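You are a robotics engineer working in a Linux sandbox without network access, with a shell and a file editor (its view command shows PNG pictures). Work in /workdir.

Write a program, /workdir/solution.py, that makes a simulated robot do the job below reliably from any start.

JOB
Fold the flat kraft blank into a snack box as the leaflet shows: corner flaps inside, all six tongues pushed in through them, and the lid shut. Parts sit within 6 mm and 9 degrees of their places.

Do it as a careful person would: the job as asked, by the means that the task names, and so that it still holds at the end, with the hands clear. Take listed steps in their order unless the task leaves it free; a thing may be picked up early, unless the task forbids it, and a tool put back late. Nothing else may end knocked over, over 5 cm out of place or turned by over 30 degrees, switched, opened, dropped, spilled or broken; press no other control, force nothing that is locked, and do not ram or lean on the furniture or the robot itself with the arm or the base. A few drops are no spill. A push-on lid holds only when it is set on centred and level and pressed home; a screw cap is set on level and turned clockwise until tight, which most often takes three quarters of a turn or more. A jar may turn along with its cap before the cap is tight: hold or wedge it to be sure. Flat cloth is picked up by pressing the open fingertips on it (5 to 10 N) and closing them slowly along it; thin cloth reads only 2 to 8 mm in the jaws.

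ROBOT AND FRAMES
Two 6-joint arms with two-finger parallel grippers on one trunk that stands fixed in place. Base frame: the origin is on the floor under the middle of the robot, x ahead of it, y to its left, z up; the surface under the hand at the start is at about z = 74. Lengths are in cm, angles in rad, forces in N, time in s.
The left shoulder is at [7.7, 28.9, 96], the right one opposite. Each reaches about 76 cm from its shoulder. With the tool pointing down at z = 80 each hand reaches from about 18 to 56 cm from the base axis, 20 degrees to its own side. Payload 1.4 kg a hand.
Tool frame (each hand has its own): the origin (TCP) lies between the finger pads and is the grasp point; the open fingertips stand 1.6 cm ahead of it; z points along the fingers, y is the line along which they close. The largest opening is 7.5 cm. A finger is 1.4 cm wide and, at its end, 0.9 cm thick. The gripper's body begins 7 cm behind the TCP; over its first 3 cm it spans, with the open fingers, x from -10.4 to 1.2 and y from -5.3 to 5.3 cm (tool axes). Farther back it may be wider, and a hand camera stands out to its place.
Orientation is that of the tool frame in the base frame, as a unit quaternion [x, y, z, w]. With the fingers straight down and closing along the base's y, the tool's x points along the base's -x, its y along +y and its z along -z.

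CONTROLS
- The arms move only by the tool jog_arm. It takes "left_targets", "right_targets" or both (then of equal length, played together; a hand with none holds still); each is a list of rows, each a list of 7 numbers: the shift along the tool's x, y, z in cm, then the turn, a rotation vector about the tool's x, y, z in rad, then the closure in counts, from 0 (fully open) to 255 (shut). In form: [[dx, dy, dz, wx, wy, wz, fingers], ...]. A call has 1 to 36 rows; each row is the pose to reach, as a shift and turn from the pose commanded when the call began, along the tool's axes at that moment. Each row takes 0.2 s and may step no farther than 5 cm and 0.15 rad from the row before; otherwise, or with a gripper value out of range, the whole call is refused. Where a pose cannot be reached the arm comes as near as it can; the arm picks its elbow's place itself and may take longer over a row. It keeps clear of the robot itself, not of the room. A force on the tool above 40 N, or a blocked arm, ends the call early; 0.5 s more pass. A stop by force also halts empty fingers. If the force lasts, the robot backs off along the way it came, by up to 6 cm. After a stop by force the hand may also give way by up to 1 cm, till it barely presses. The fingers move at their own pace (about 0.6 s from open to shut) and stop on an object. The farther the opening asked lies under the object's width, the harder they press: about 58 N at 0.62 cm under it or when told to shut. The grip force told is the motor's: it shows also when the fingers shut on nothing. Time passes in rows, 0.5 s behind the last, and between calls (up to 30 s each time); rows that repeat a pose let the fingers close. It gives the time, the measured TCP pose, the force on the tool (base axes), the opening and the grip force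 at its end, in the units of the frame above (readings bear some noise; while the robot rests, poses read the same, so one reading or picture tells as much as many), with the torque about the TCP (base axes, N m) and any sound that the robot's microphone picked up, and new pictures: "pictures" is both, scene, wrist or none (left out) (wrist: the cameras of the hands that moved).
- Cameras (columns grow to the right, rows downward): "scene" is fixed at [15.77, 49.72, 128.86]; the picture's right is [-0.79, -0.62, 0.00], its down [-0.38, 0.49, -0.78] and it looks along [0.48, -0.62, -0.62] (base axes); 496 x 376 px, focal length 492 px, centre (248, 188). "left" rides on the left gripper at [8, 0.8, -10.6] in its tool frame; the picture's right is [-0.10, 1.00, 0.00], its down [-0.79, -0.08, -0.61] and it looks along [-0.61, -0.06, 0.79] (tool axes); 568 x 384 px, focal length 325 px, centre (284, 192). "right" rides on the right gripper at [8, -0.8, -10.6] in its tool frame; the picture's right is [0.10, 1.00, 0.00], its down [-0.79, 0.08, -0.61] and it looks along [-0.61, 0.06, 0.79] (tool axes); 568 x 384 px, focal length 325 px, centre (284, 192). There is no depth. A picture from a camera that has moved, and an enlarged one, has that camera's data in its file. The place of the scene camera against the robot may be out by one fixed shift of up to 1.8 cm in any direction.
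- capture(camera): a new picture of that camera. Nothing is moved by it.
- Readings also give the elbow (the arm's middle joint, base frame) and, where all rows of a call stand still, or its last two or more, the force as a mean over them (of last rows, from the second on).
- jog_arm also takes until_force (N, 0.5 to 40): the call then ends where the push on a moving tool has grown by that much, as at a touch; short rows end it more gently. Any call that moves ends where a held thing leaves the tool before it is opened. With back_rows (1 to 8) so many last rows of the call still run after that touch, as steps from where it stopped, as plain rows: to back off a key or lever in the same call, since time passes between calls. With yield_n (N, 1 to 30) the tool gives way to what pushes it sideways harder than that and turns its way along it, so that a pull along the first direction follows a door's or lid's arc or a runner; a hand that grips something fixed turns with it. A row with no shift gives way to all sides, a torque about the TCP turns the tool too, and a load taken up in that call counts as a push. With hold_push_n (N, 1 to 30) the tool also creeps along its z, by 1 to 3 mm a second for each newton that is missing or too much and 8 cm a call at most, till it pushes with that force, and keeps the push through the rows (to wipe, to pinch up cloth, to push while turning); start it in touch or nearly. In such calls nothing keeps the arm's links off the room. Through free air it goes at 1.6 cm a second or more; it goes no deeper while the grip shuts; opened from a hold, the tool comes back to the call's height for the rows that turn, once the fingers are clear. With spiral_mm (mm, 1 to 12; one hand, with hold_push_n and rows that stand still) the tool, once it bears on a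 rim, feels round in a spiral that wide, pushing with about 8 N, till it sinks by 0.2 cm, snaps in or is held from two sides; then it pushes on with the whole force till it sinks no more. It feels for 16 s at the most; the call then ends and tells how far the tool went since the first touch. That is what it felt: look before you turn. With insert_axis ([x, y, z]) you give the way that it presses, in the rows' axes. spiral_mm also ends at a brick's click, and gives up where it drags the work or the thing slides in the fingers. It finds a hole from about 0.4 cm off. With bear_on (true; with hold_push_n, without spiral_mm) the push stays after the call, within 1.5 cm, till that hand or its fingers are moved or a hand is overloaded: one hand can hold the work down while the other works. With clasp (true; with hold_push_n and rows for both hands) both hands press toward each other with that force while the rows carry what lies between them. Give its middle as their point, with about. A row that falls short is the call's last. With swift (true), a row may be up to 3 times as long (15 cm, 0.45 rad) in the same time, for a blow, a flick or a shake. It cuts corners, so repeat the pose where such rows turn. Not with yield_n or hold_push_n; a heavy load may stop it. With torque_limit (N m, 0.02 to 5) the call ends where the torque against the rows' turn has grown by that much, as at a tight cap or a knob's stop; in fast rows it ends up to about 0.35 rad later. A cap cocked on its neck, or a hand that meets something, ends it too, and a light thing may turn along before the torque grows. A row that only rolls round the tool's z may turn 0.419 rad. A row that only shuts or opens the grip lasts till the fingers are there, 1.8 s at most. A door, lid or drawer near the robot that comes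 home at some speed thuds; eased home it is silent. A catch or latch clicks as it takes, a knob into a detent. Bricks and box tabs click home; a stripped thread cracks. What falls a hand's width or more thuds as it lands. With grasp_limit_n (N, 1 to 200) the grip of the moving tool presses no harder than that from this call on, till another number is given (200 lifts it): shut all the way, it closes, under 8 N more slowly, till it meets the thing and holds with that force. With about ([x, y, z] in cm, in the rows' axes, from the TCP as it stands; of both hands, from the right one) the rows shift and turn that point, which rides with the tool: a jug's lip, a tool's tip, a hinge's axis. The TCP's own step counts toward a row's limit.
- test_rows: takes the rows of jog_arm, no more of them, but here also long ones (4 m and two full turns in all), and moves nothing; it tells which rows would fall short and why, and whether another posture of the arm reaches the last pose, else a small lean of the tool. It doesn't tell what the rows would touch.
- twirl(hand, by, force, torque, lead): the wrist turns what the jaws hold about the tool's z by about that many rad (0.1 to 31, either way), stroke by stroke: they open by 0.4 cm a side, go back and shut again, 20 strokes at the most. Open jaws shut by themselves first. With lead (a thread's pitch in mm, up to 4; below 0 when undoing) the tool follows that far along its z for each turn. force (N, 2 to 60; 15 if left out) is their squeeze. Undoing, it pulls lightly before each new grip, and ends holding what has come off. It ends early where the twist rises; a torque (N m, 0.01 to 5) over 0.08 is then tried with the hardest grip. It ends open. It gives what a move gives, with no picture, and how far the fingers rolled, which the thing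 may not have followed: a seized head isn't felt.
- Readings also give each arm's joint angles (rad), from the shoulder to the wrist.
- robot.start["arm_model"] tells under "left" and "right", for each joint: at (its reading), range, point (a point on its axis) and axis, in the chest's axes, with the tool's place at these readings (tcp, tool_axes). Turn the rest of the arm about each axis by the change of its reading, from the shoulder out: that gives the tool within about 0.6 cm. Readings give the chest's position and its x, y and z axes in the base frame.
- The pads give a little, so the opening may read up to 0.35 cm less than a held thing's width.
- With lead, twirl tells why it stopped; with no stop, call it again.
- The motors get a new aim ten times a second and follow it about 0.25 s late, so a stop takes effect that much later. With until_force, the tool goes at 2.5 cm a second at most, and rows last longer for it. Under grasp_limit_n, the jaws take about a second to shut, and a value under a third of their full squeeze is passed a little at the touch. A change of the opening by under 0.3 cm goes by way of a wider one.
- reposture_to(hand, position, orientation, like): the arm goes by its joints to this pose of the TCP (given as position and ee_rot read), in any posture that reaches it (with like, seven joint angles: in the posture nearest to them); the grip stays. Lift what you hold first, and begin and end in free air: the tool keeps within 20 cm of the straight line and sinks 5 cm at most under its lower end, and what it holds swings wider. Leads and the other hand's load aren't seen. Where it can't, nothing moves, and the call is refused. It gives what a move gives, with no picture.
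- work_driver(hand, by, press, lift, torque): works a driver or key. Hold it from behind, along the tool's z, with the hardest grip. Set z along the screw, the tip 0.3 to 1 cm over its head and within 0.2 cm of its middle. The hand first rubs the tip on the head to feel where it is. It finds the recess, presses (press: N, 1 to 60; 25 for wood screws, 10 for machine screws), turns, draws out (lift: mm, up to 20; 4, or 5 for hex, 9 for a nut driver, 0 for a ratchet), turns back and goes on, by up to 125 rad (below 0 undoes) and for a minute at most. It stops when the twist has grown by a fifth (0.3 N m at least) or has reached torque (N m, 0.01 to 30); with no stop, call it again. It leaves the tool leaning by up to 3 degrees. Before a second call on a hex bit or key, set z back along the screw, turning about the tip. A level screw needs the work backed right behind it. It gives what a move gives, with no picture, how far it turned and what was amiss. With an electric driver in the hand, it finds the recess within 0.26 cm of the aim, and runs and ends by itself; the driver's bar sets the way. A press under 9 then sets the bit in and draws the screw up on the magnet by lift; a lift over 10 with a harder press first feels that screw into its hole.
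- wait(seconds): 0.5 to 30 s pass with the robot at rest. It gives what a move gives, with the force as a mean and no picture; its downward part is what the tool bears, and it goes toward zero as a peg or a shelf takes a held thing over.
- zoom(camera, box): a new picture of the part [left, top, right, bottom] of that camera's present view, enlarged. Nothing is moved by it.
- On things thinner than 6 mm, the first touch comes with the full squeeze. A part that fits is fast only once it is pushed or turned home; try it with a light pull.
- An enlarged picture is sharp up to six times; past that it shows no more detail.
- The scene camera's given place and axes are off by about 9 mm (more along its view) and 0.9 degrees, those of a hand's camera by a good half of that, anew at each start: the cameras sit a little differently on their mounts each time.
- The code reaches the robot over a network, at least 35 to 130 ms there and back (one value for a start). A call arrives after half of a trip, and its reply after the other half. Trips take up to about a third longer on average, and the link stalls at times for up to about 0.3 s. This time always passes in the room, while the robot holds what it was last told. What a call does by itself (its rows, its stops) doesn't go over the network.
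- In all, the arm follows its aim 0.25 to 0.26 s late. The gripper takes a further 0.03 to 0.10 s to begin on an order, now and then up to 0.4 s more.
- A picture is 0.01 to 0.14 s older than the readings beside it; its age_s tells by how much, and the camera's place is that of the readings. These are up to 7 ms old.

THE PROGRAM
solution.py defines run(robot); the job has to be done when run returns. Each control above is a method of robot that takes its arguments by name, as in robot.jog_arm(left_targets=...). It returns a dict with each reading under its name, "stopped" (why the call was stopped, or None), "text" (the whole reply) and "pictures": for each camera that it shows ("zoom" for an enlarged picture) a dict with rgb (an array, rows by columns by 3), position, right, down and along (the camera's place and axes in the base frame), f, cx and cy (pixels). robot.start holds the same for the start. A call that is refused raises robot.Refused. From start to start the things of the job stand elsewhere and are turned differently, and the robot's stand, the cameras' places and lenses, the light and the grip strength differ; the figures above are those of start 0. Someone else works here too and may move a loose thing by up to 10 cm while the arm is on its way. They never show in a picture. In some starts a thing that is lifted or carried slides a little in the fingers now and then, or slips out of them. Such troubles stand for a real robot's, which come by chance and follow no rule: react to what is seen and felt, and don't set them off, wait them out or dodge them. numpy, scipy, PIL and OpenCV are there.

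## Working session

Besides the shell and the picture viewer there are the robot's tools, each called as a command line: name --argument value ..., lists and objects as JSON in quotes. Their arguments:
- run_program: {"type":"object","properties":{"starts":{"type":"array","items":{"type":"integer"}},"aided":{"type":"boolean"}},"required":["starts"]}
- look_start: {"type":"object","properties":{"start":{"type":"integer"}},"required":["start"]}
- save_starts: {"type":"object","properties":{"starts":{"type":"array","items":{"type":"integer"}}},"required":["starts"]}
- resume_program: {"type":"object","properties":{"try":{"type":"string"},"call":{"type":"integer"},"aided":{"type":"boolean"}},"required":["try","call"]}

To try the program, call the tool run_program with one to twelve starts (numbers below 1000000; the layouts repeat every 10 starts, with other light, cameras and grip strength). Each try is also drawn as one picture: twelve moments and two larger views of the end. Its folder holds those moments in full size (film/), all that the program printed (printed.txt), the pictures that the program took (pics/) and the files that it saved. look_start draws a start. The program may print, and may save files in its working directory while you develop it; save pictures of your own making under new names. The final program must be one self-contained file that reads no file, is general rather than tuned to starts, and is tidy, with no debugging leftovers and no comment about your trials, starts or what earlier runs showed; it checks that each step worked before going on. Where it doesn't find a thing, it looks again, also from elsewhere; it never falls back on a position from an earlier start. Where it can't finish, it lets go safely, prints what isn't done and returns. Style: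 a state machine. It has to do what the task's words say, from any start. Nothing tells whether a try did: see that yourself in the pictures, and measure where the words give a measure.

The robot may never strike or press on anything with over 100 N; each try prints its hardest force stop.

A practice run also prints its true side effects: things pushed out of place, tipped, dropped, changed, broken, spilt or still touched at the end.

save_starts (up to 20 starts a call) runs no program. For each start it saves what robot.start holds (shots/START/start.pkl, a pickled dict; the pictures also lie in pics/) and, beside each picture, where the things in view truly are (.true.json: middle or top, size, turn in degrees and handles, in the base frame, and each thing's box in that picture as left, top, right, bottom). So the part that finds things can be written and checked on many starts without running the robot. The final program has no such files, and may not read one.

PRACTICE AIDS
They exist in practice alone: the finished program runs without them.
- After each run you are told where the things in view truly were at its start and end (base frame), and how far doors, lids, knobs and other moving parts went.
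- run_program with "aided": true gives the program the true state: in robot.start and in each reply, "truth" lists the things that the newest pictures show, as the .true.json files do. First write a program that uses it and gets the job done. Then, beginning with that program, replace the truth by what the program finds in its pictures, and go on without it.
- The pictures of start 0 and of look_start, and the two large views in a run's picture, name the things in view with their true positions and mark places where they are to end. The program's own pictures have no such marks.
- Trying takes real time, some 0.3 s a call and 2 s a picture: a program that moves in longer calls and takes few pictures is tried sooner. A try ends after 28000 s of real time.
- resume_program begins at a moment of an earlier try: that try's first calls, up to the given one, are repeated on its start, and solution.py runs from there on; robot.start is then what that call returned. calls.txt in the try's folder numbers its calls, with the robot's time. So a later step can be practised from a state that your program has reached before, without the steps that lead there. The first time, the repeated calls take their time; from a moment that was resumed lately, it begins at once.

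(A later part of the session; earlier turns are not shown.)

```bash
cd /workdir; cat src/i_job.py src/devhook.py dev/xp.py dev/des.py dev/dry.py
```

```text
from h_work import *  # DEV

# ---------------------------------------------------------------- the job

# The floor's and the front wall's angles as a push on the front wall's edge rolls both up.
ROLLING = np.array([(0, 8), (8, 13), (20, 20), (32, 24), (45, 28), (62, 33), (76, 39), (90, 45), (90, 60), (90, 75), (90, 90)])


class Job(Work):
    """The state machine. The card, as last seen, tells which state comes next."""

    def __init__(self, rig, card, things):
        super().__init__(rig, card, things)
        self.goal = Pose((46, 0, TABLE + 0.03), turn(Z, 90))

    def next_state(self):
        angles = self.card.angles
        if min(angles["floor"], angles["front"]) < 80 or max(angles["wallL"], angles["wallR"]) < 84:
            return self.next_while_open()
        for side in SIDES:
            if angles["wall" + side] < 86:
                return self.shut_wall, side
        return None, None

    def next_while_open(self):
        angles = self.card.angles
        for flap in ("frontflapL", "frontflapR", "backflapL", "backflapR"):
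            if angles[flap] < 76:
                return self.raise_corner_flap, flap
        for side in "RL":
            if angles["wall" + side] < 45 or angles["wall" + side] > 67 or self.loose_tongues(side):
                return self.prepare_wall, side
        return self.roll_up, None

    def loose_tongues(self, side):
        return [name for name in ("fronttongue" + side, "backtongue" + side) if abs(self.card.angles[name] - 65) > 6.5]

    def raise_corner_flap(self, flap):
        parent, point, way, _ = PARTS[flap]
        self.fold(flap, 152, (-2 * way[0], point[1]), parent)
        self.unpin(self.rig.other(self.hand_at(flap)))
        self.survey("floor", [flap, parent])

    def prepare_wall(self, side):
        wall, hand, pin_at = "wall" + side, self.hand_at(side), (-2.5 * SIDES[side], 0)
        tongues, other = self.loose_tongues(side), self.rig.other(hand)
        clamps = [tongue_clamp(hand, self.card.folded(**{wall: angle}), end + side, bend)
                  for end in ("fronttongue", "backtongue") for angle, bend in ((93, 57), (80, 26))]
        if self.card.angles[wall] < 45:
            self.fold(wall, 138, pin_at, beside=clamps)
        else:
            self.pin(other, [self.card], "floor", pin_at, [(touch.pose(), ONE_FINGER) for touch in clamps])
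        for tongue in tongues:
            self.crease(tongue)
        self.lean_out(wall, 60)
        self.unpin(other)
        self.survey(wall, [wall])
        for tongue in tongues:
            self.gauge(tongue)

    def roll_up(self, _):
        rig, card = self.rig, self.card
        roller, holder, side = rig.right, rig.left, "R"
        cards = [card.folded(floor=floor, front=front)
                 for floor, front in np.maximum(ROLLING, (card.angles["floor"], card.angles["front"]))]
        lift = self.plan_lift(roller, cards, "front", (-3, -1.5, 0), (0, 15, 30))
        self.pin(holder, [card, cards[-1]], "back", (1, 11), [(touch.pose(), SHUT) for touch in lift.stations])
        self.lift(roller, lift)
        DEV.truth("rolled", "floor", "front", "wallL", "wallR"); DEV.shot(self)  # DEV
        rig.press(roller, -7 * Z)
        DEV.truth("pressed", "floor", "front", "wallL", "wallR")  # DEV
        self.unpin(holder)
        self.push_wall(side)
        DEV.truth("door", "floor", "front", "wallL", "wallR", "frontflapR", "backflapR", "fronttongueR", "backtongueR"); DEV.shot(self)  # DEV
        rig.press(holder, 0 * Z)
        self.unpin(roller)
        self.withdraw(holder)
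        self.survey("front", ["floor", "front", "wall" + side])

    def wall_stroke(self, side):
        wall, hand = "wall" + side, self.hand_at(side)
        stations = [bearing(self.card.folded(**{wall: angle}), wall, on_panel(wall, 0, 1.3))
                    for angle in np.linspace(self.card.angles[wall], 90, 4)]
        inward = stations[-1].normal
        axes = self.choose(hand, stations, grid(hand, range(-90, -14, 15), (20, 30, 40, 50), range(-120, 121, 30)),
                           lambda R: R[:, :, 2] @ inward)
        self.go(hand, stations[0].pose(axes).shifted(2 * stations[0].normal))
        return stations, axes

    def push_wall(self, side):
        hand = self.hand_at(side)
        stations, axes = self.wall_stroke(side)
        self.follow(hand, stations, axes, 0.4, 1)
        DEV.truth("shut", "wall" + side, "frontflap" + side, "backflap" + side, hand=hand)  # DEV
        self.rig.press(hand, -2.5 * stations[-1].normal)

    def shut_wall(self, side):
        rig, hand = self.rig, self.hand_at(side)
        other, (stations, axes) = rig.other(hand), self.wall_stroke("L" if side == "R" else "R")
        self.follow(other, stations[-1:], axes, 0.5)
        stations, axes = self.wall_stroke(side)
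        self.follow(hand, stations, axes, 0.4, 1)
        DEV.truth("shut", "wallL", "wallR", "frontflap" + side, "backflap" + side, hand=hand)  # DEV
        self.squeeze(-4 * stations[-1].normal * hand.model.side)
        DEV.truth("squeezed", "floor", "front", "wallL", "wallR", "frontflap" + side, "backflap" + side, hand=hand); DEV.shot(self)  # DEV
        self.squeeze(0 * Z)
        rig.play({each: each.line([each.target.backed(3)], 0.7) for each in rig.hands})
        self.survey("front", ["floor", "front", "wallL", "wallR"])

    def squeeze(self, force):
        """Let the left hand push with a force, and the right one against it."""
        for hand in self.rig.hands:
            hand.push = force * hand.model.side
        self.rig.play({hand: [(hand.goal, hand.gap)] for hand in self.rig.hands}, 4)
"""Development-only printing and checking against the truth."""
import numpy as np, time, pickle
class D:
    fake=False; rig=None; shots=[]; verbose=True; looks=True; off=None; t0=time.time()
    def say(s,tag,hand,R,cost,worst):
        if s.verbose or worst>0.3:
            import xp; print(f'   {tag} {hand.name[0].upper()} {xp.aer(hand.model.side,R)} {cost:.1f}/{worst:.1f}')
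    def note(s,tag,*v): print('  ',tag,*[np.round(x,2) if not isinstance(x,str) else x for x in v])
    def true(s,n=None):
        r=s.rig.robot; t=r.fresh(r.n if n is None else n)
        if 'back' in t: t['floor']=t.pop('back')
        return t
    def truth(s,tag,*names,hand=None):
        if not s.looks or s.fake or s.rig.robot.box is None: return
        r=s.rig.robot; n=r.n+1; b=r.box
        for cam in ([hand.name,s.rig.other(hand).name,'scene'] if hand else ['scene','left','right']):
            s.rig.picture(cam); t=s.true(n); b=r.box
            if all(k in t for k in names): break
        print('  ',tag,*[f'{k}={t.get(k,"?")}' for k in names],f"box={b[0]['centre']} {b[0]['yaw']} t{b[0]['tilt']}" if b[1]>=n else '',f'gap={hand.opening}' if hand else '')
    def shot(s,w,eye=(-45,-10,30)):
        if s.fake:
            import viz; s.shots.append(viz.render(w.card,[(h.pose,h.gap) for h in w.rig.hands],eye,at=w.card.corners('back').mean(0)+[3,0,5]))
    def fitted(s,w,fit):
        import devkit; from a_geom import rotvec
        r=w.rig.robot; t=s.true(r.n-4); c=fit.card; F=c.frames['floor']
        show=[f"{n}={a:.0f}"+(f"({t[n]:.0f})" if n in t and abs(t[n]-a)>1.5 else '' if n in t else '?') for n,a in c.angles.items() if abs(a-w.card.angles[n])>2 or abs(t.get(n,a)-a)>2.5]
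        print(f'  SEEN {r.n} t={time.time()-s.t0:.0f}',fit.support(),np.round(c.pose.p[:2],1),'%.1f'%np.degrees(np.arctan2(F.R[1,0],F.R[0,0])),*show)
        devkit.save(f'seen_{r.n}.png',np.hstack([devkit.draw(v,c,1.2) for v in fit.views]))
        for v in fit.views: v.fields={}
        pickle.dump((w.card,[(v.rgb,v.f,v.centre,v.prior) for v in fit.views],t),open(f'seen_{r.n}.pkl','wb'))
    def sighted(s,w,hand,fit,error,free):
        import devkit
        print('   sight',fit.support(),np.round(error@hand.pose.p-hand.pose.p,2),*[round(fit.card.angles[n],1) for n in free])
        devkit.save(f'sight_{w.rig.robot.n}.png',devkit.draw(fit.views[0],fit.card,1.5))
    def store(s,w,view,tag):
        if s.fake: return
        r=w.rig.robot
        pickle.dump((w.card,[(view.rgb,view.f,view.centre,view.prior)],s.true(r.n-8)),open(f'{tag}_{r.n}.pkl','wb'))
DEV=D()
"""Experiment helpers."""
from viz import *
from i_job import *
from devhook import DEV
def collar(x,y):
    a=np.linspace(0,6.28,60); return np.array([(x+7.7*np.cos(t),y+7.7*np.sin(t),z) for t in a for z in (75.5,77.4)])
class FakeRobot:
    """Follows commands exactly; for dry runs."""
    Refused=RuntimeError
    def __init__(s): s.start={}; s.hands=None; s.fake=True
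    def bind(s,rig):
        s.rig=rig; s.P={h.name:h.sent for h in rig.hands}; s.g={h.name:h.gap for h in rig.hands}; s.frames=[]; s.rows=0
    def reply(s):
        r=dict(stopped=None,text='',pictures={})
        for h in s.rig.hands:
            n=h.name; q=h.goal; P=h.model.forward(q)[0].backed(TIP)
            r.update({n+'_position':P.p,n+'_ee_rot':Rotation.from_matrix(P.R).as_quat(),n+'_joint angles':np.insert(q,2,0),n+'_opening':h.gap,n+'_force':np.zeros(3)})
        return r
    def jog_arm(s,**k):
        s.rows+=len(k.get('left_targets') or k.get('right_targets')); return s.reply()
    def wait(s,**k): return s.reply()
    def capture(s,camera,**k):
        p=dict(rgb=np.zeros((4,4,3),'u1'),f=300,cx=2,cy=2)
        return dict(stopped=None,text='',pictures={camera:p,'zoom':p})
    zoom=capture
def start(run,n,robot):
    o=load(run,n,robot); DEV.rig=o['rig']
    if isinstance(robot,FakeRobot): robot.bind(o['rig']); DEV.fake=True
    return o
def aer(s,R):
    h=type('H',(),dict(model=type('M',(),dict(side=1))))
    R=R if s>0 else MIRROR@R@MIRROR; z=R[:,2]; az=np.degrees(np.arctan2(z[1],z[0])); el=np.degrees(np.arcsin(-z[2])); r=held(h,az,el,0).T@R
    return tuple(int(round(v)) for v in (az,el,np.degrees(np.arctan2(r[1,0],r[0,0]))))
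def suf(h): return 'R' if h.model.side>0 else 'L'
def keep(w): snap(dict(rig=w.rig,card=(w.card.pose,w.card.angles),things=w.things),w.rig)
def resume(run,n,robot,cls=Job):
    o=start(run,n,robot); return cls(o['rig'],Card(*o['card']),o['things'])
def tv(rig,*names,cams=('left','right','scene')):
    r=rig.robot
    if isinstance(r.r,FakeRobot): return [0]*len(names)
    n=r.n+1
    for c in cams:
        rig.picture(c); t=DEV.true(n)
        if all(k in t for k in names): break
    return [t.get(k,'?') for k in names]
def boxat(rig):
    b=rig.robot.box
    return '' if b is None else f"box={b[0]['centre']} {b[0]['yaw']} t{b[0]['tilt']}"
def drive(w,stop=None,limit=12,troubles=2):
    import traceback
    for _ in range(limit):
        state,arg=w.next_state()
        if state is None or state.__name__==stop: break
        print('STATE',state.__name__,arg)
        try: state(arg)
        except Trouble as e:
            print('TROUBLE',str(e)[:300]); traceback.print_exc(limit=-2,file=sys.stdout); troubles-=1
            if troubles<0 or DEV.fake: break
            for h in w.rig.hands:
                w.rig.press(h,0*Z); w.rig.grip(h,max(h.gap,ONE_FINGER)); w.withdraw(h)
            w.survey('floor',PANELS)
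        keep(w)
import sys; sys.path.insert(0,'/workdir/dev')
from xp import *
M=np.diag([1.,-1,1])
def held(s,az,el,roll):
    R=turn(Z,az)@turn(Y,el-90)@DOWN@turn(Z,roll)
    return R if s>0 else M@R@M
def aer(s,R):
    R=R if s>0 else M@R@M; z=R[:,2]; az=np.degrees(np.arctan2(z[1],z[0])); el=np.degrees(np.arcsin(-z[2])); r=held(1,az,el,0).T@R
    return tuple(int(round(v)) for v in (az,el,np.degrees(np.arctan2(r[1,0],r[0,0]))))
def grid(s,azs,els,rolls): return np.array([held(s,a,e,r) for a in azs for e in els for r in rolls])
H={1:FakeHand('left'),-1:FakeHand('right')}; SUF={1:'R',-1:'L'}
def setup(x,y,**a): return Card(Pose((x,y,74.03),turn(Z,90)),AS_CUT|a)
def room(s,things,other=None,gap=0):
    if other is None: return Room(H[s],things)
    return Room(H[s],things,H[-s],[(H[-s].model.joints_for(o),gap) for o in (other if isinstance(other,list) else [other])])
def top(s,rm,st,ch,n=5,liking=lambda R:0):
    c,w=stroke_cost(rm,st,ch,liking); o=np.argsort(c)[:n]
    return ' '.join(f'{aer(s,ch[i])}:{c[i]:.1f}/{w[i]:.1f}' for i in o if np.isfinite(c[i]))
import sys,os,runpy,traceback
sys.path.insert(0,'/workdir/dev'); os.makedirs('/tmp/dry',exist_ok=True); os.chdir('/tmp/dry')
import xp
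try: runpy.run_path('/workdir/solution.py')['run'](xp.FakeRobot())
except Exception: traceback.print_exc(limit=-3)
if xp.DEV.shots: xp.sheet(xp.DEV.shots,3)
```

```bash
cd /workdir; cat src/d_vision.py src/b_arm.py src/f_calib.py
```

```text
from c_card import *  # DEV

# ---------------------------------------------------------------- seeing

STILL = (0, 0, 0, 0, 0, 0)
DARK = 80  # The robot is darker than this, and grey where shaded card is brown.


def stated_pose(picture):
    u, _, v = np.linalg.svd(np.c_[picture["right"], picture["down"], picture["along"]])
    return Pose(picture["position"], u @ v)


class View:
    """A picture and the pose of its camera."""

    def __init__(self, picture, pose):
        self.rgb, self.pose, self.prior = picture["rgb"], pose, pose
        self.f, self.centre = picture["f"], vec(picture["cx"], picture["cy"]) - 0.5
        self.size = vec(*self.rgb.shape[1::-1])
        self.tone = np.log(self.rgb.astype("f4") + 12)
        smooth = cv2.blur(self.rgb, (3, 3)).astype("f4")
        robot = (smooth.max(2) < DARK) & (smooth[..., 0] < 1.35 * smooth[..., 2] + 3)
        self.dark = cv2.dilate(cv2.erode(robot.astype("u1"), np.ones((3, 3))), np.ones((9, 9))) > 0
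        self.fields = {}

    def project(self, points):
        """Pixels, and the points in the camera's axes."""
        seen = (points - self.pose.p) @ self.pose.R
        return self.centre + self.f * seen[..., :2] / np.maximum(seen[..., 2:], 1), seen

    def inside(self, pixels, seen, border=3):
        return np.all((pixels > border) & (pixels < self.size - 1 - border), -1) & (seen[..., 2] > 2)

    def lines(self, card):
        """Of the card's edge points that face this camera: number, place, pixel, direction, place in the camera."""
        points, ways = card.edge_points()
        index = np.flatnonzero(~card.hides(self.pose.p, points))
        pixels, seen = self.project(points[index])
        along = self.project(points[index] + 0.05 * ways[index])[0] - pixels
        return index, points[index], pixels, along / (np.linalg.norm(along, axis=1)[:, None] + 1e-9), seen

    def read(self, image, pixels):
        return cv2.remap(image, pixels[..., 0].astype("f4"), pixels[..., 1].astype("f4"),
                         cv2.INTER_LINEAR, borderMode=cv2.BORDER_REPLICATE)

    def edge_field(self, blur):
        """The direction of the edges at each pixel, as the cosine and sine of twice its angle."""
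        if blur not in self.fields:
            smooth = cv2.GaussianBlur(self.tone, (0, 0), 1.2)
            gx, gy = cv2.Sobel(smooth, cv2.CV_32F, 1, 0) / 8, cv2.Sobel(smooth, cv2.CV_32F, 0, 1) / 8
            xx, yy, xy = (gx * gx).sum(2), (gy * gy).sum(2), (gx * gy).sum(2)
            field = np.stack([yy - xx, -2 * xy], -1) / (xx + yy + 2e-4)[..., None]
            field[self.dark] = 0
            self.fields[blur] = cv2.GaussianBlur(field, (0, 0), blur) - cv2.GaussianBlur(field, (0, 0), 5 * blur)
        return self.fields[blur]

    def agreement(self, points, ways, blur, toll):
        """How well lines through the points lie on edges of the picture. Each point in open view costs a toll."""
        pixels, seen = self.project(points)
        du, dv = np.moveaxis(self.project(points + 0.05 * ways)[0] - pixels, -1, 0)
        u, v = np.moveaxis(np.clip(pixels + 0.5, 0, self.size - 1).astype(int), -1, 0)
        field = self.edge_field(blur)[v, u]
        value = (field[..., 0] * (du * du - dv * dv) + field[..., 1] * 2 * du * dv) / (du * du + dv * dv + 1e-9)
        return ((value - toll) * (self.inside(pixels, seen) & ~self.dark[v, u])).sum(-1)

    def align(self, card, reach=60):
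        """Turn and shift the camera so that the card's lines lie roughly on those of the picture."""
        half = reach // 2
        field = cv2.resize(self.edge_field(1.5), None, fx=0.5, fy=0.5, interpolation=cv2.INTER_AREA)
        shape, field = field.shape, np.pad(field, ((half, half), (half, half), (0, 0)))
        _, _, pixels, along, seen = self.lines(card)
        angle, best = np.arctan2(along[:, 1], along[:, 0]), (-np.inf,)
        for roll in np.radians(np.arange(-7.5, 7.6, 1.5)):
            for scale in (0.94, 0.97, 1, 1.03, 1.06):
                moved = (pixels - self.centre) @ rot(Z * roll)[:2, :2].T * scale + self.centre
                ok = self.inside(moved, seen)
                cells, twice = (moved[ok] / 2).astype(int), 2 * (angle[ok] + roll)
                stencil = np.zeros(shape, "f4")
                np.add.at(stencil, (cells[:, 1], cells[:, 0]), np.c_[np.cos(twice), np.sin(twice)])
                _, score, _, (u, v) = cv2.minMaxLoc(cv2.matchTemplate(field, stencil, cv2.TM_CCORR))
                best = max(best, (score, roll, scale, 2 * (u - half), 2 * (v - half)))
        _, roll, scale, du, dv = best
        self.pose = self.pose @ Pose(R=rot(vec(dv / self.f, -du / self.f, -roll)))
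        self.pose = self.prior = self.pose.backed(np.median(seen[:, 2]) * (1 / scale - 1))

    def match(self, card, reach):
        """Look across each line of the card for the picture's edge, within reach pixels."""
        lines = self.lines(card)
        index, points, pixels, along, seen = (item[self.inside(lines[2], lines[4])] for item in lines)
        if not len(index):
            return None
        across, steps = np.c_[-along[:, 1], along[:, 0]], np.arange(-reach - 4, reach + 4.01, 0.5)
        rays = pixels[:, None] + steps[:, None] * across[:, None]
        profile = sum(self.read(self.tone, rays + k * along[:, None]) for k in (-1.5, 0, 1.5)) / 3
        dark = self.read(self.dark.astype("f4"), rays) > 0.5
        step = 2 * np.linalg.norm(gaussian_filter1d(profile, 1.6, axis=1, order=1), axis=2)
        groove = 12 * gaussian_filter1d(profile.mean(2), 2.4, axis=1, order=2)
        strength = np.where(card.free_edges()[index, None], step, groove)
        before, at, after, steps = strength[:, :-2], strength[:, 1:-1], strength[:, 2:], steps[1:-1]
        peak = (at > before) & (at >= after) & (at > 0.008) & ~dark[:, 1:-1] & (np.abs(steps) <= reach)
        trust = np.where(peak, at / (np.abs(at) + 0.03), 0)
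        pick = np.arange(len(index)), (trust * np.exp(-0.85 * (steps / reach) ** 2)).argmax(1)
        bend = np.minimum(before[pick] - 2 * at[pick] + after[pick], -1e-9)
        offset = steps[pick[1]] + 0.5 * np.clip(0.5 * (before[pick] - after[pick]) / bend, -0.5, 0.5)
        slope = np.c_[across, -(across * seen[:, :2]).sum(1) / seen[:, 2]] * self.f / seen[:, 2:]
        return dict(index=index, points=points, slope=slope @ self.pose.R.T, offset=offset, trust=trust[pick],
                    open=~dark[:, dark.shape[1] // 2], scale=self.f / seen[:, 2])


class Fit:
    """Fits the card's pose and creases, and the cameras' poses, to the edges in some views.

    Each is held to its first value within a spread: cm and degrees for poses, degrees for creases."""

    def __init__(self, card, views, pose_spread, crease_spread, view_spread, reaches=(10, 7, 5, 3, 3, 2)):
        self.prior, self.card, self.views = card, card, [copy(view) for view in views]
        in_radians = vec(1, 1, 1, *np.radians([1, 1, 1]))
        spread = np.r_[vec(*pose_spread) * in_radians, np.radians([crease_spread.get(n, 0) for n in NAMES]),
                       np.tile(vec(*view_spread) * in_radians, len(views))]
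        self.weight = 1 / np.maximum(spread, 1e-5) ** 2
        for reach in reaches:
            self.step(reach)
        self.matches = [view.match(self.card, 2) for view in self.views]

    def drift(self):
        def apart(now, then):
            return np.r_[now.p - then.p, rotvec(now.R @ then.R.T)]
        return np.concatenate([apart(self.card.pose, self.prior.pose),
                               np.radians([self.card.angles[n] - self.prior.angles[n] for n in NAMES])]
                              + [apart(view.pose, view.prior) for view in self.views])

    def step(self, reach):
        card, first = self.card, 6 + len(NAMES)
        pivots, axes = (np.array([card.creases[name][k] for name in NAMES]) for k in (0, 1))
        blocks = [np.zeros((0, len(self.weight) + 3))]
        for k, view in enumerate(self.views):
            found = view.match(card, reach)
            if found is None:
                continue
            slope, points = found["slope"], found["points"]
            rows = np.zeros((len(slope), len(self.weight)))
            rows[:, :6] = np.c_[slope, np.cross(points - card.pose.p, slope)]
            rows[:, 6:first] = ((np.cross(points, slope) @ axes.T - slope @ np.cross(axes, pivots).T)
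                                * MOVED_BY[EDGE_PART[found["index"]]])
            rows[:, first + 6 * k:first + 6 * k + 6] = -np.c_[slope, np.cross(points - view.pose.p, slope)]
            noise = np.hypot(max(0.35 * reach, 0.6), 0.025 * found["scale"])
            blocks.append(np.c_[rows, found["offset"], found["trust"], noise])
        table = np.vstack(blocks)
        rows, (offset, trust, noise) = table[:, :-3], table[:, -3:].T
        drift, change = self.drift(), np.zeros(len(self.weight))
        for _ in range(5):
            weight = 0.25 * trust / (noise ** 2 + 2 * (offset - rows @ change) ** 2)
            self.information = rows.T @ (rows * weight[:, None]) + np.diag(self.weight)
            change = np.linalg.solve(self.information, rows.T @ (weight * offset) - self.weight * drift)
        self.card = Card(Pose(card.pose.p + change[:3], rot(change[3:6]) @ card.pose.R),
                         {n: card.angles[n] + np.degrees(d) for n, d in zip(NAMES, change[6:first])})
        for view, d in zip(self.views, change[first:].reshape(-1, 6)):
            view.pose = Pose(view.pose.p + d[:3], rot(d[3:]) @ view.pose.R)

    def support(self, names=NAMES):
        """How many of the edge points of these parts lie on an edge, and how many are in open view."""
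        hits = shown = 0
        for found in filter(None, self.matches):
            mine = np.isin(EDGE_PART[found["index"]], [NAMES.index(name) for name in names]) & found["open"]
            hits += np.sum(mine & (found["trust"] > 0) & (np.abs(found["offset"]) < 0.8 + 0.03 * found["scale"]))
            shown += np.sum(mine)
        return int(hits), int(shown)

    def merit(self):
        hits, shown = self.support()
        return hits - 0.6 * shown

    def share(self, names=NAMES):
        hits, shown = self.support(names)
        return hits / shown if shown else 0.0


def scan_crease(card, name, views):
    """The card with one crease at the angle that the pictures bear out best."""
    mine = MOVED_BY[EDGE_PART, NAMES.index(name)] > 0

    def score(folded):
        points, ways = (item[mine] for item in folded.edge_points())
        shown = [~folded.hides(view.pose.p, points) for view in views]
        return sum(view.agreement(points[k], ways[k], 1.5, 0.15) for view, k in zip(views, shown))

    return max((card.folded(**{name: angle}) for angle in range(0, 135, 2)), key=score)


def search_table(card, views, reach, swing, count=4):
    """The likeliest places of the card within a reach in cm and a swing in degrees of where it was."""
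    points, ways = card.edge_points()
    middle, steps = points.mean(0), np.arange(-reach, reach + 0.1, 0.7)
    shifts = np.stack(np.meshgrid(steps, steps, [0]), -1).reshape(-1, 3)
    shown = [np.flatnonzero(~card.hides(view.pose.p, points))[::4] for view in views]
    turns = [hinge(middle, Z, angle) for angle in np.arange(-swing, swing + 1, 3)]
    scores = np.array([sum(view.agreement(way @ points[k] + shifts[:, None], ways[k] @ way.R.T, 4, 0.03)
                           for view, k in zip(views, shown)) for way in turns])
    peaks = np.argwhere(scores == maximum_filter(scores.reshape(len(turns), len(steps), -1), 5).reshape(scores.shape))
    peaks = peaks[np.argsort(-scores[tuple(peaks.T)])[:count]]
    return [card.moved(turns[i].shifted(shifts[j]) @ card.pose) for i, j in peaks]


def mend(fit, refine, doubtful, others=()):
    """Try other angles for the doubtful creases, and for those of the others that the pictures do not bear out."""
    for name in NAMES[1:]:
        hits, shown = fit.support([name])
        if name in doubtful or (name in others and shown >= 10 and hits < 0.6 * shown):
            other = scan_crease(fit.card, name, fit.views)
            if abs(other.angles[name] - fit.card.angles[name]) > 2:
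                fit = max(fit, refine(other), key=Fit.merit)
    return fit


def recognise(card, views, doubtful=(), slack=(0.03, 0.1)):
    """Fit the card to some views, starting from how it is expected to be. The cameras have slack in cm and degrees."""
    def refine(guess):
        return Fit(guess, views, (0.5, 0.5, 0.03, 0.3, 0.3, 3), dict.fromkeys(PANELS[1:], 4), np.repeat(slack, 3))

    best = refine(card)
    if best.share() > 0.6:
        best = mend(best, refine, doubtful, PANELS)
    if best.share() < 0.85:
        guesses = [best] + [refine(guess) for guess in search_table(card, views, 12, 36)]
        best = mend(max(guesses, key=Fit.merit), refine, doubtful, PANELS)
    return best


def gauge_tongue(card, tongue, view):
    """A tongue's angle in an enlarged view of it, or 0 where nothing stands out of its opening."""
    view.align(card)
    view = Fit(card, [view], STILL, {}, (0.3, 0.3, 0.3, 1, 1, 1), (20, 14, 10, 7, 5)).views[0]
    outline = np.pad(TONGUES[tongue], ((0, 0), (0, 1)))
    rim = view.project(card.frames[PARTS[tongue][0]] @ outline)[0]
    view.dark = view.dark | (cv2.polylines(np.zeros(view.dark.shape, "u1"), [rim.astype("i4")], True, 1, 16) > 0)
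    view.fields = {}
    ways = np.repeat(np.diff(outline, axis=0), 5, 0)
    points = np.repeat(outline[:-1], 5, 0) + ways * np.resize(np.arange(0.1, 1, 0.2), len(ways))[:, None]
    angles, scores = np.arange(10, 135), []
    for angle in angles:
        folded = card.folded(**{tongue: angle})
        frame = folded.frames[tongue]
        shown = ~folded.hides(view.pose.p, frame @ points, 0)
        scores.append(view.agreement((frame @ points)[shown], ways[shown] @ frame.R.T, 3, 0.05))
    DEV.note("gauge", tongue, angles[np.argmax(scores)], max(scores))  # DEV
    return angles[np.argmax(scores)] if max(scores) > 4 else 0
from a_geom import *  # DEV

# ---------------------------------------------------------------- arm model

TIP = 1.6  # Hand poses in this program are those of the fingertips, this far ahead of the TCP.
JOINT_LOW = vec(-2.583, -1.536, 0.035, -1.536, 0.035, -2.059)
JOINT_HIGH = vec(3.019, 2.059, 3.054, 1.536, 3.107, 2.059)
JOINT_SQUARE = vec(0, 0, np.pi / 2, np.pi / 2, np.pi / 2, 0)
UPPER_ARM, FOREARM, FOREARM_RISE, WRIST_DROP = 26.4, 24.5, 6.0, 7.4
WRIST_IN_HAND = vec(-4.4, 0, -16.625 - TIP)
LINK_MASS = vec(0, 1.47, 0.98, 0.47, 0.4, 0.6)
DOWN = np.diag([-1.0, 1, -1])

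# What is calibrated: joint zeros, shift and turn of the arm's foot, sag per N m, shift and turn of the camera.
ZEROS, FOOT, SAG, MOUNT = slice(0, 6), slice(6, 12), slice(12, 16), slice(16, 22)
CAL_MEAN = np.r_[np.zeros(12), np.radians([0.05, 0.05, 0.5, 0.3]), np.zeros(6)]
CAL_SPREAD = np.r_[np.radians([1.5, 1.5, 1.5, 3, 3, 3]), 1, 1, 0.7, np.radians([0.6, 0.8, 0.5]),
                   np.radians([0.1, 0.15, 0.3, 0.3]), 0.4, 0.4, 0.7, np.radians([0.7, 0.7, 0.7])]


class ArmModel:
    """Kinematics of one arm, both as its motors read and, after calibration, as it truly is."""

    def __init__(self, side):
        self.side = side
        y = 30.0 * side
        self.points = np.array([[6, y, 91.9], [8, y, 96], [8, y, 122.4],
                                [32.5, y, 128.4], [36.45, y, 121], [32.5, y, 117.5]])
        self.axes = np.array([-side * Z, Y, Y, Y, side * X, side * Z])
        self.square = Pose((28.1, y, 104.375 - TIP), DOWN)
        self.cal = CAL_MEAN.copy()
        self.mount = Pose()

    def forward(self, q):
        """The hand's pose, and each joint's point and axis."""
        R, t, points, axes = np.eye(3), np.zeros(3), [], []
        for point, axis, angle in zip(self.points, self.axes, q - JOINT_SQUARE):
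            points.append(R @ point + t)
            axes.append(R @ axis)
            step = rot(axis * angle)
            R, t = R @ step, t + R @ (point - step @ point)
        return Pose(t, R) @ self.square, np.array(points), np.array(axes)

    def inverse(self, p, R):
        """Joint angles for hand places p and axes R, one or many. They are NaN beyond the arm's length."""
        wrist = p + R @ WRIST_IN_HAND - vec(6, 30 * self.side, 96)
        swing = np.arctan2(wrist[..., 1], wrist[..., 0])
        c, s = np.cos(swing)[..., None], np.sin(swing)[..., None]
        ahead, aside, above = c * R[..., 0, :] + s * R[..., 1, :], c * R[..., 1, :] - s * R[..., 0, :], R[..., 2, :]
        pitch, yaw = np.arctan2(-ahead[..., 2], -above[..., 2]), np.arcsin(np.clip(aside[..., 2], -1, 1))
        lead = np.cos(pitch)[..., None] * ahead - np.sin(pitch)[..., None] * above
        out = np.hypot(wrist[..., 0], wrist[..., 1]) - 2 + WRIST_DROP * np.sin(pitch)
        up = wrist[..., 2] + WRIST_DROP * np.cos(pitch)
        fore, span = np.hypot(FOREARM, FOREARM_RISE), np.hypot(out, up)
        with np.errstate(invalid="ignore"):
            elbow = np.arccos((UPPER_ARM ** 2 + fore ** 2 - span ** 2) / (2 * UPPER_ARM * fore))
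            shoulder = np.arctan2(out, up) - np.arcsin(fore * np.sin(elbow) / span)
        bend = np.pi / 2 - elbow + np.arctan2(FOREARM_RISE, FOREARM)
        roll = np.arctan2(-lead[..., 1], -lead[..., 0])
        return JOINT_SQUARE + np.stack([-self.side * swing, shoulder, bend, pitch - shoulder - bend,
                                        self.side * yaw, self.side * roll], -1)

    def load(self, q):
        """Gravity's torque on joints 2 to 5."""
        pose, points, axes = self.forward(q)
        centres = np.array([points[0], (points[1] + points[2]) / 2, (points[2] + points[3]) / 2,
                            points[4], points[5], pose @ (-4, 0, -10.6)])
        return np.array([-0.0981 * np.cross(LINK_MASS[j:] @ (centres[j:] - points[j]), Z) @ axes[j]
                         for j in range(1, 5)])

    def slack(self, q):
        return self.cal[ZEROS] + np.r_[0, self.cal[SAG] * (self.load(q) - vec(10.5, 4.8, 0, 0)), 0]

    def foot(self):
        R = rot(self.cal[FOOT][3:])
        return Pose(self.points[0] - R @ self.points[0] + self.cal[FOOT][:3], R)

    def true_pose(self, q):
        return self.foot() @ self.forward(q + self.slack(q))[0]

    def joints_for(self, pose, margin=0.03):
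        """The motor angles that truly bring the hand to a pose, or None."""
        pose = self.foot().inv() @ pose
        q = self.inverse(pose.p, pose.R)
        if np.isnan(q).any():
            return None
        q = q - self.slack(q - self.cal[ZEROS])
        return q if np.all(q > JOINT_LOW + margin) and np.all(q < JOINT_HIGH - margin) else None

    def camera_in_hand(self):
        return Pose(self.mount.p + self.cal[MOUNT][:3], rot(self.cal[MOUNT][3:]) @ self.mount.R)

    def camera(self, q):
        return self.true_pose(q) @ self.camera_in_hand()

    def camera_slopes(self, q):
        """How the camera shifts and turns, in base axes, with each calibrated number."""
        hand, points, axes = self.forward(q + self.slack(q))
        eye = hand @ self.camera_in_hand().p
        joints = np.r_[np.cross(axes, eye - points).T, axes.T]
        none = np.zeros((3, 3))
        foot = np.block([[np.eye(3), -skew(eye - self.points[0])], [none, np.eye(3)]])
        sag = joints[:, 1:5] * (self.load(q) - vec(10.5, 4.8, 0, 0))
        return np.c_[joints, foot, sag, np.block([[hand.R, none], [none, hand.R]])]
from e_motion import *  # DEV

# ---------------------------------------------------------------- calibration

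FINGER_MARK = vec(0.55, 0.1, -0.1)  # The middle of a fingertip's outline, from the inner edge of its end.


def find_fingertip(view, guess):
    """The pixel in the middle of the last 3 mm of the dark finger whose tip is near the guess."""
    grey = cv2.GaussianBlur(view.rgb.max(2).astype("f4"), (0, 0), 1.0)
    threshold = (np.percentile(grey, 3) + np.percentile(grey, 70)) / 2
    count, labels, stats, _ = cv2.connectedComponentsWithStats((grey < min(threshold, 110)).astype("u1"))
    low = [k for k in range(1, count) if stats[k, 1] + stats[k, 3] == len(grey) and stats[k, 1] > 0]
    if not low:
        return None
    v, u = np.nonzero(labels == max(low, key=lambda k: stats[k, 4]))
    end = v < v.min() + 0.2 * view.f / guess[2]
    return vec(u[end].mean(), v[end].mean())


class Calibration:
    """Gathers what the hand cameras saw of the still blank and of their own fingers, and fits the arm models."""

    def __init__(self, hands, card):
        self.hands, self.card = hands, card
        self.sights, self.marks = [], []

    def add_sight(self, hand, view, first):
        if first:
            view.align(self.card)
        fit = Fit(self.card, [view], STILL, {}, (1, 1, 1, 3, 3, 3), (14, 10, 7, 5, 3, 3, 2, 2))
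        hits, shown = fit.support()
        if hits < max(200, 0.65 * shown):
            return False
        self.sights.append((self.hands.index(hand), hand.q, self.card.pose.inv() @ fit.views[0].pose))
        self.solve()
        return True

    def solve(self):
        size = len(CAL_MEAN)
        for _ in range(3):
            rows = [np.c_[np.diag(1 / np.tile(CAL_SPREAD, 2)), np.zeros((2 * size, 3))],
                    np.c_[np.zeros((3, 2 * size)), np.eye(3) / 100]]
            misses = [(CAL_MEAN - hand.model.cal) / CAL_SPREAD for hand in self.hands] + [np.zeros(3)]
            for k, q, seen in self.sights:
                model, seen = self.hands[k].model, self.card.pose @ seen
                camera, slopes = model.camera(q), np.zeros((6, 2 * size + 3))
                slopes[:, k * size:(k + 1) * size] = model.camera_slopes(q)
                slopes[:, -3:] = -np.c_[np.eye(6)[:, :2], np.r_[np.cross(Z, seen.p - self.card.pose.p), Z]]
                weigh = np.block([[np.eye(3) / 0.07, -skew(18 * seen.R[:, 2]) / 0.07],
                                  [np.zeros((3, 3)), np.eye(3) / 0.0025]])
                rows.append(weigh @ slopes)
                misses.append(weigh @ np.r_[seen.p - camera.p, rotvec(seen.R @ camera.R.T)])
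            for k, point, ray in self.marks:
                camera = self.hands[k].model.camera_in_hand()
                arm = point - camera.p
                seen = arm @ camera.R
                weigh = np.c_[np.eye(2), -seen[:2] / seen[2]] @ camera.R.T / 0.015
                slopes = np.zeros((2, 2 * size + 3))
                slopes[:, k * size + MOUNT.start:k * size + MOUNT.stop] = weigh @ np.c_[-np.eye(3), skew(arm)]
                rows.append(slopes)
                misses.append((ray * seen[2] - seen[:2]) / 0.015)
            change = np.linalg.lstsq(np.vstack(rows), np.concatenate(misses), rcond=None)[0]
            for k, hand in enumerate(self.hands):
                hand.model.cal += change[k * size:(k + 1) * size]
            pose = self.card.pose
            self.card = self.card.moved(Pose(pose.p + (*change[-3:-1], 0), rot(Z * change[-1]) @ pose.R))
        self.misses = misses[3:]
```

View /workdir/start0/pics/000_scene.png

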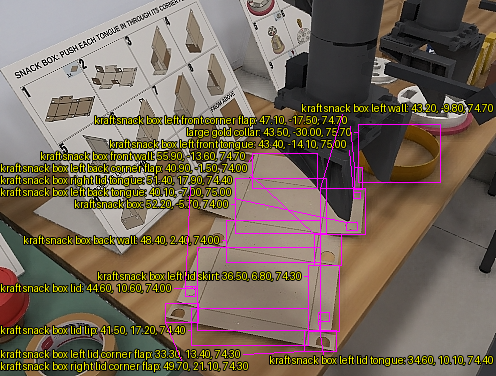

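```bash
cd /workdir; cat dev/devkit.py dev/viz.py dev/pr.sh; ls runs | tail -8; ls runs/050_start7 | head -50; ls pics | head -20
```

```text
"""Development helpers: logging proxy, snapshots for resume_program, overlays."""
import sys,os,pickle,glob,time
sys.path.insert(0,'/workdir/src')
import numpy as np, cv2
np.set_printoptions(precision=2,suppress=True,linewidth=220)
TN={'kraft snack box front wall':'front','kraft snack box back wall':'back','kraft snack box lid':'lid','kraft snack box lid lip':'lip'}
for s,n in (('left','L'),('right','R')):
    for a,b in (('wall','wall'),('front corner flap','frontflap'),('back corner flap','backflap'),('lid skirt','skirt'),('lid corner flap','lidflap'),('front tongue','fronttongue'),('back tongue','backtongue'),('lid tongue','lidtongue')):
        TN[f'kraft snack box {s} {a}']=b+n
class Proxy:
    def __init__(s,robot,n=0):
        s.r=robot; s.start=robot.start; s.Refused=robot.Refused; s.n=n; s.truth={}; s.box=None; s.note(robot.start)
    def note(s,r):
        for t in r.get('truth',[]) or []:
            if t['name'] in TN: s.truth[TN[t['name']]]=(t['now'],s.n)
            elif t['name']=='kraft snack box': s.box=(t,s.n)
    def __getattr__(s,k):
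        def f(**kw):
            r=getattr(s.r,k)(**kw); s.n+=1; s.note(r)
            if k not in('capture','zoom','test_rows'):
                ex=[l for l in r['text'].split('\n') if l and not l.startswith(('left_','right_','time_s','chest','left joints','right joints'))]
                if r['stopped'] or ex: print('  NOTE',s.n,r['stopped'],ex)
            return r
        return f
    def __getstate__(s): return {'n':s.n}
    def __setstate__(s,d): s.__dict__.update(d)
    def fresh(s,since):
        return {k:v for k,(v,n) in s.truth.items() if n>=since}
def snap(obj,rig,name=''):
    pickle.dump(obj,open(f'snap_{rig.robot.n}.pkl','wb')); print(f'SNAP {os.path.basename(os.getcwd())} call {rig.robot.n} {name}')
def load(run,n,robot):
    obj=pickle.load(open(f'/workdir/runs/{run}/snap_{n}.pkl','rb'))
    rig=obj['rig'] if isinstance(obj,dict) else obj.rig
    for h in rig.hands:
        if not hasattr(h,'lens'):
            p=pickle.load(open(f"/workdir/shots/{run.split('start')[1]}/start.pkl",'rb'))['pictures'][h.name]; h.lens=np.array([p['f'],p['cx'],p['cy']],float)
        if not hasattr(h,'push'): h.push=h.pushing=np.zeros(3)
    rig.robot=Proxy(robot,n); return obj
def draw(view,card,scale=1.0):
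    from c_card import EDGE_KIND
    im=cv2.resize(view.rgb,None,fx=scale,fy=scale,interpolation=cv2.INTER_CUBIC)
    idx,_,px,_,seen=view.lines(card)
    for i,u,ok in zip(idx,px,view.inside(px,seen,0)):
        u=(u+.5)*scale-.5
        if ok: cv2.circle(im,(int(u[0]*16),int(u[1]*16)),12,[(255,0,0),(0,0,255),(0,160,0)][EDGE_KIND[i]],-1,cv2.LINE_AA,4)
    return im
def save(name,im): cv2.imwrite(name,im[...,::-1])
def tr(rig,*names,cams=('scene',)):
    n=rig.robot.n+1
    for c in cams: rig.picture(c)
    t=rig.robot.fresh(n)
    b=rig.robot.box
    return ' '.join(f'{k}={t.get(k,"?")}' for k in names)+(f" box={b[0]['centre']} {b[0]['yaw']} t{b[0]['tilt']}" if b and b[1]>=n else '')
"""Tiny painter's-algorithm renderer of the planned scene."""
from devkit import *
from g_plan import *
def boxfaces(low,high,P):
    c=np.array([[(low,high)[i][0],(low,high)[j][1],(low,high)[k][2]] for i in (0,1) for j in (0,1) for k in (0,1)],float); c=P@c
    return [c[list(f)] for f in ((0,1,3,2),(4,5,7,6),(0,1,5,4),(2,3,7,6),(0,2,6,4),(1,3,7,5))]
def handfaces(P,gap):
    out=[]
    for s in (-1,1):
        for x0,x1,t,z0,z1 in FINGER_STEPS+((-.7,.7,.9,-1.3,0),): out+=boxfaces((x0,s*gap/2,z0),(x1,s*(gap/2+t),z1),P)
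    for x0,x1,h,z0,z1 in BODY_BLOCKS: out+=boxfaces((x0,-h,z0),(x1,h,z1),P)
    return out
def render(card,hands,eye,at=None,size=(420,340),f=620,extra=()):
    at=card.pose.p+[0,0,5] if at is None else at; eye=at+np.array(eye,float)
    R=aim(at-eye,y=-Z+1e-3*X); W,H=size
    im=np.full((H,W,3),255,np.uint8); zb=np.full((H,W),1e9); ids=np.zeros((H,W),int)
    faces=[(card.corners(n),(225,200,160)) for n in PANELS]+[(card.frames[n]@np.c_[o,np.full(len(o),s)],(250,120,60)) for n,o in TONGUES.items() for s in (-.03,.03)]+[(card.frames[n]@np.c_[o,np.full(len(o),s)],(90,60,30)) for n,o in HOLES.items() for s in (-.03,.03)]
    for k,(P,g) in enumerate(hands): faces+=[(fc,[(110,140,230),(120,200,120),(200,120,200)][k%3]) for fc in handfaces(P,g)]
    faces+=list(extra)
    v,u=np.mgrid[:H,:W]; rays=np.stack([(u-W/2)/f,(v-H/2)/f,np.ones((H,W))],-1)
    for i,(c,col) in enumerate(faces):
        c=(c-eye)@R
        if c[:,2].min()<1: continue
        n=np.cross(c[1]-c[0],c[2]-c[1]); 
        if np.linalg.norm(n)<1e-9: continue
        n=unit(n); m=np.zeros((H,W),np.uint8); cv2.fillPoly(m,[np.round((c[:,:2]/c[:,2:]*f+[W/2,H/2])*16).astype(np.int32)],1,shift=4); m=m>0
        d=(c[0]@n)/(rays[m]@n+1e-12); ok=(d<zb[m])&(d>0); idx=tuple(a[ok] for a in np.nonzero(m))
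        zb[idx]=d[ok]; ids[idx]=i+1; im[idx]=np.array(col)*(.55+.45*abs(n@unit([.3,-.5,.8])))
    e=(ids!=np.roll(ids,1,0))|(ids!=np.roll(ids,1,1)); im[e]=im[e]//2
    return im
def sheet(ims,cols,name='/tmp/v.png'):
    ims=list(ims)+[np.full_like(ims[0],255)]*(-len(ims)%cols)
    save(name,np.vstack([np.hstack(ims[i:i+cols]) for i in range(0,len(ims),cols)]))
def descr(R,C=None):
    R=R if C is None else C.R.T@R
    z=R[:,2]; return 'az%.0f el%.0f x%s'%(np.degrees(np.arctan2(z[1],z[0])),np.degrees(np.arcsin(-z[2])),R[:,0].round(1))
class FakeHand:
    def __init__(s,name): s.name=name; s.model=ArmModel(1 if name=='left' else -1)
#!/bin/bash
# print the newest (or given) run's output, compactly
d=${1:-$(ls -d /workdir/runs/* | tail -1)}; [ -d "$d" ] || d=$(ls -d /workdir/runs/$1* | head -1)
sed 's/np.float64//g; s/, 74.[01]\]/]/; s/ t0//' $d/printed.txt | grep -v -E '^(left|right)_(ee_rot|moment|gripper|elbow|opening|force)|^chest|joints allow|^\s+[~^]+$|frozen runpy|robot_link|runpy.run_path' | cut -c1-${W:-170}
043_start7
044_start7
045_start7
046_start7
047_start7
048_start7
049_start7
050_start7
calls.txt
film
film.png
pics
printed.txt
seen_143.pkl
seen_143.png
seen_170.pkl
seen_170.png
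seen_194.pkl
seen_194.png
seen_233.pkl
seen_233.png
seen_301.pkl
seen_301.png
seen_374.pkl
seen_374.png
sight_254.png
sight_272.png
sight_324.png
sight_343.png
snap_233.pkl
snap_303.pkl
snap_376.pkl
solution.py
zoom_backtongueL_376.pkl
zoom_backtongueR_303.pkl
zoom_fronttongueL_375.pkl
zoom_fronttongueR_302.pkl
```

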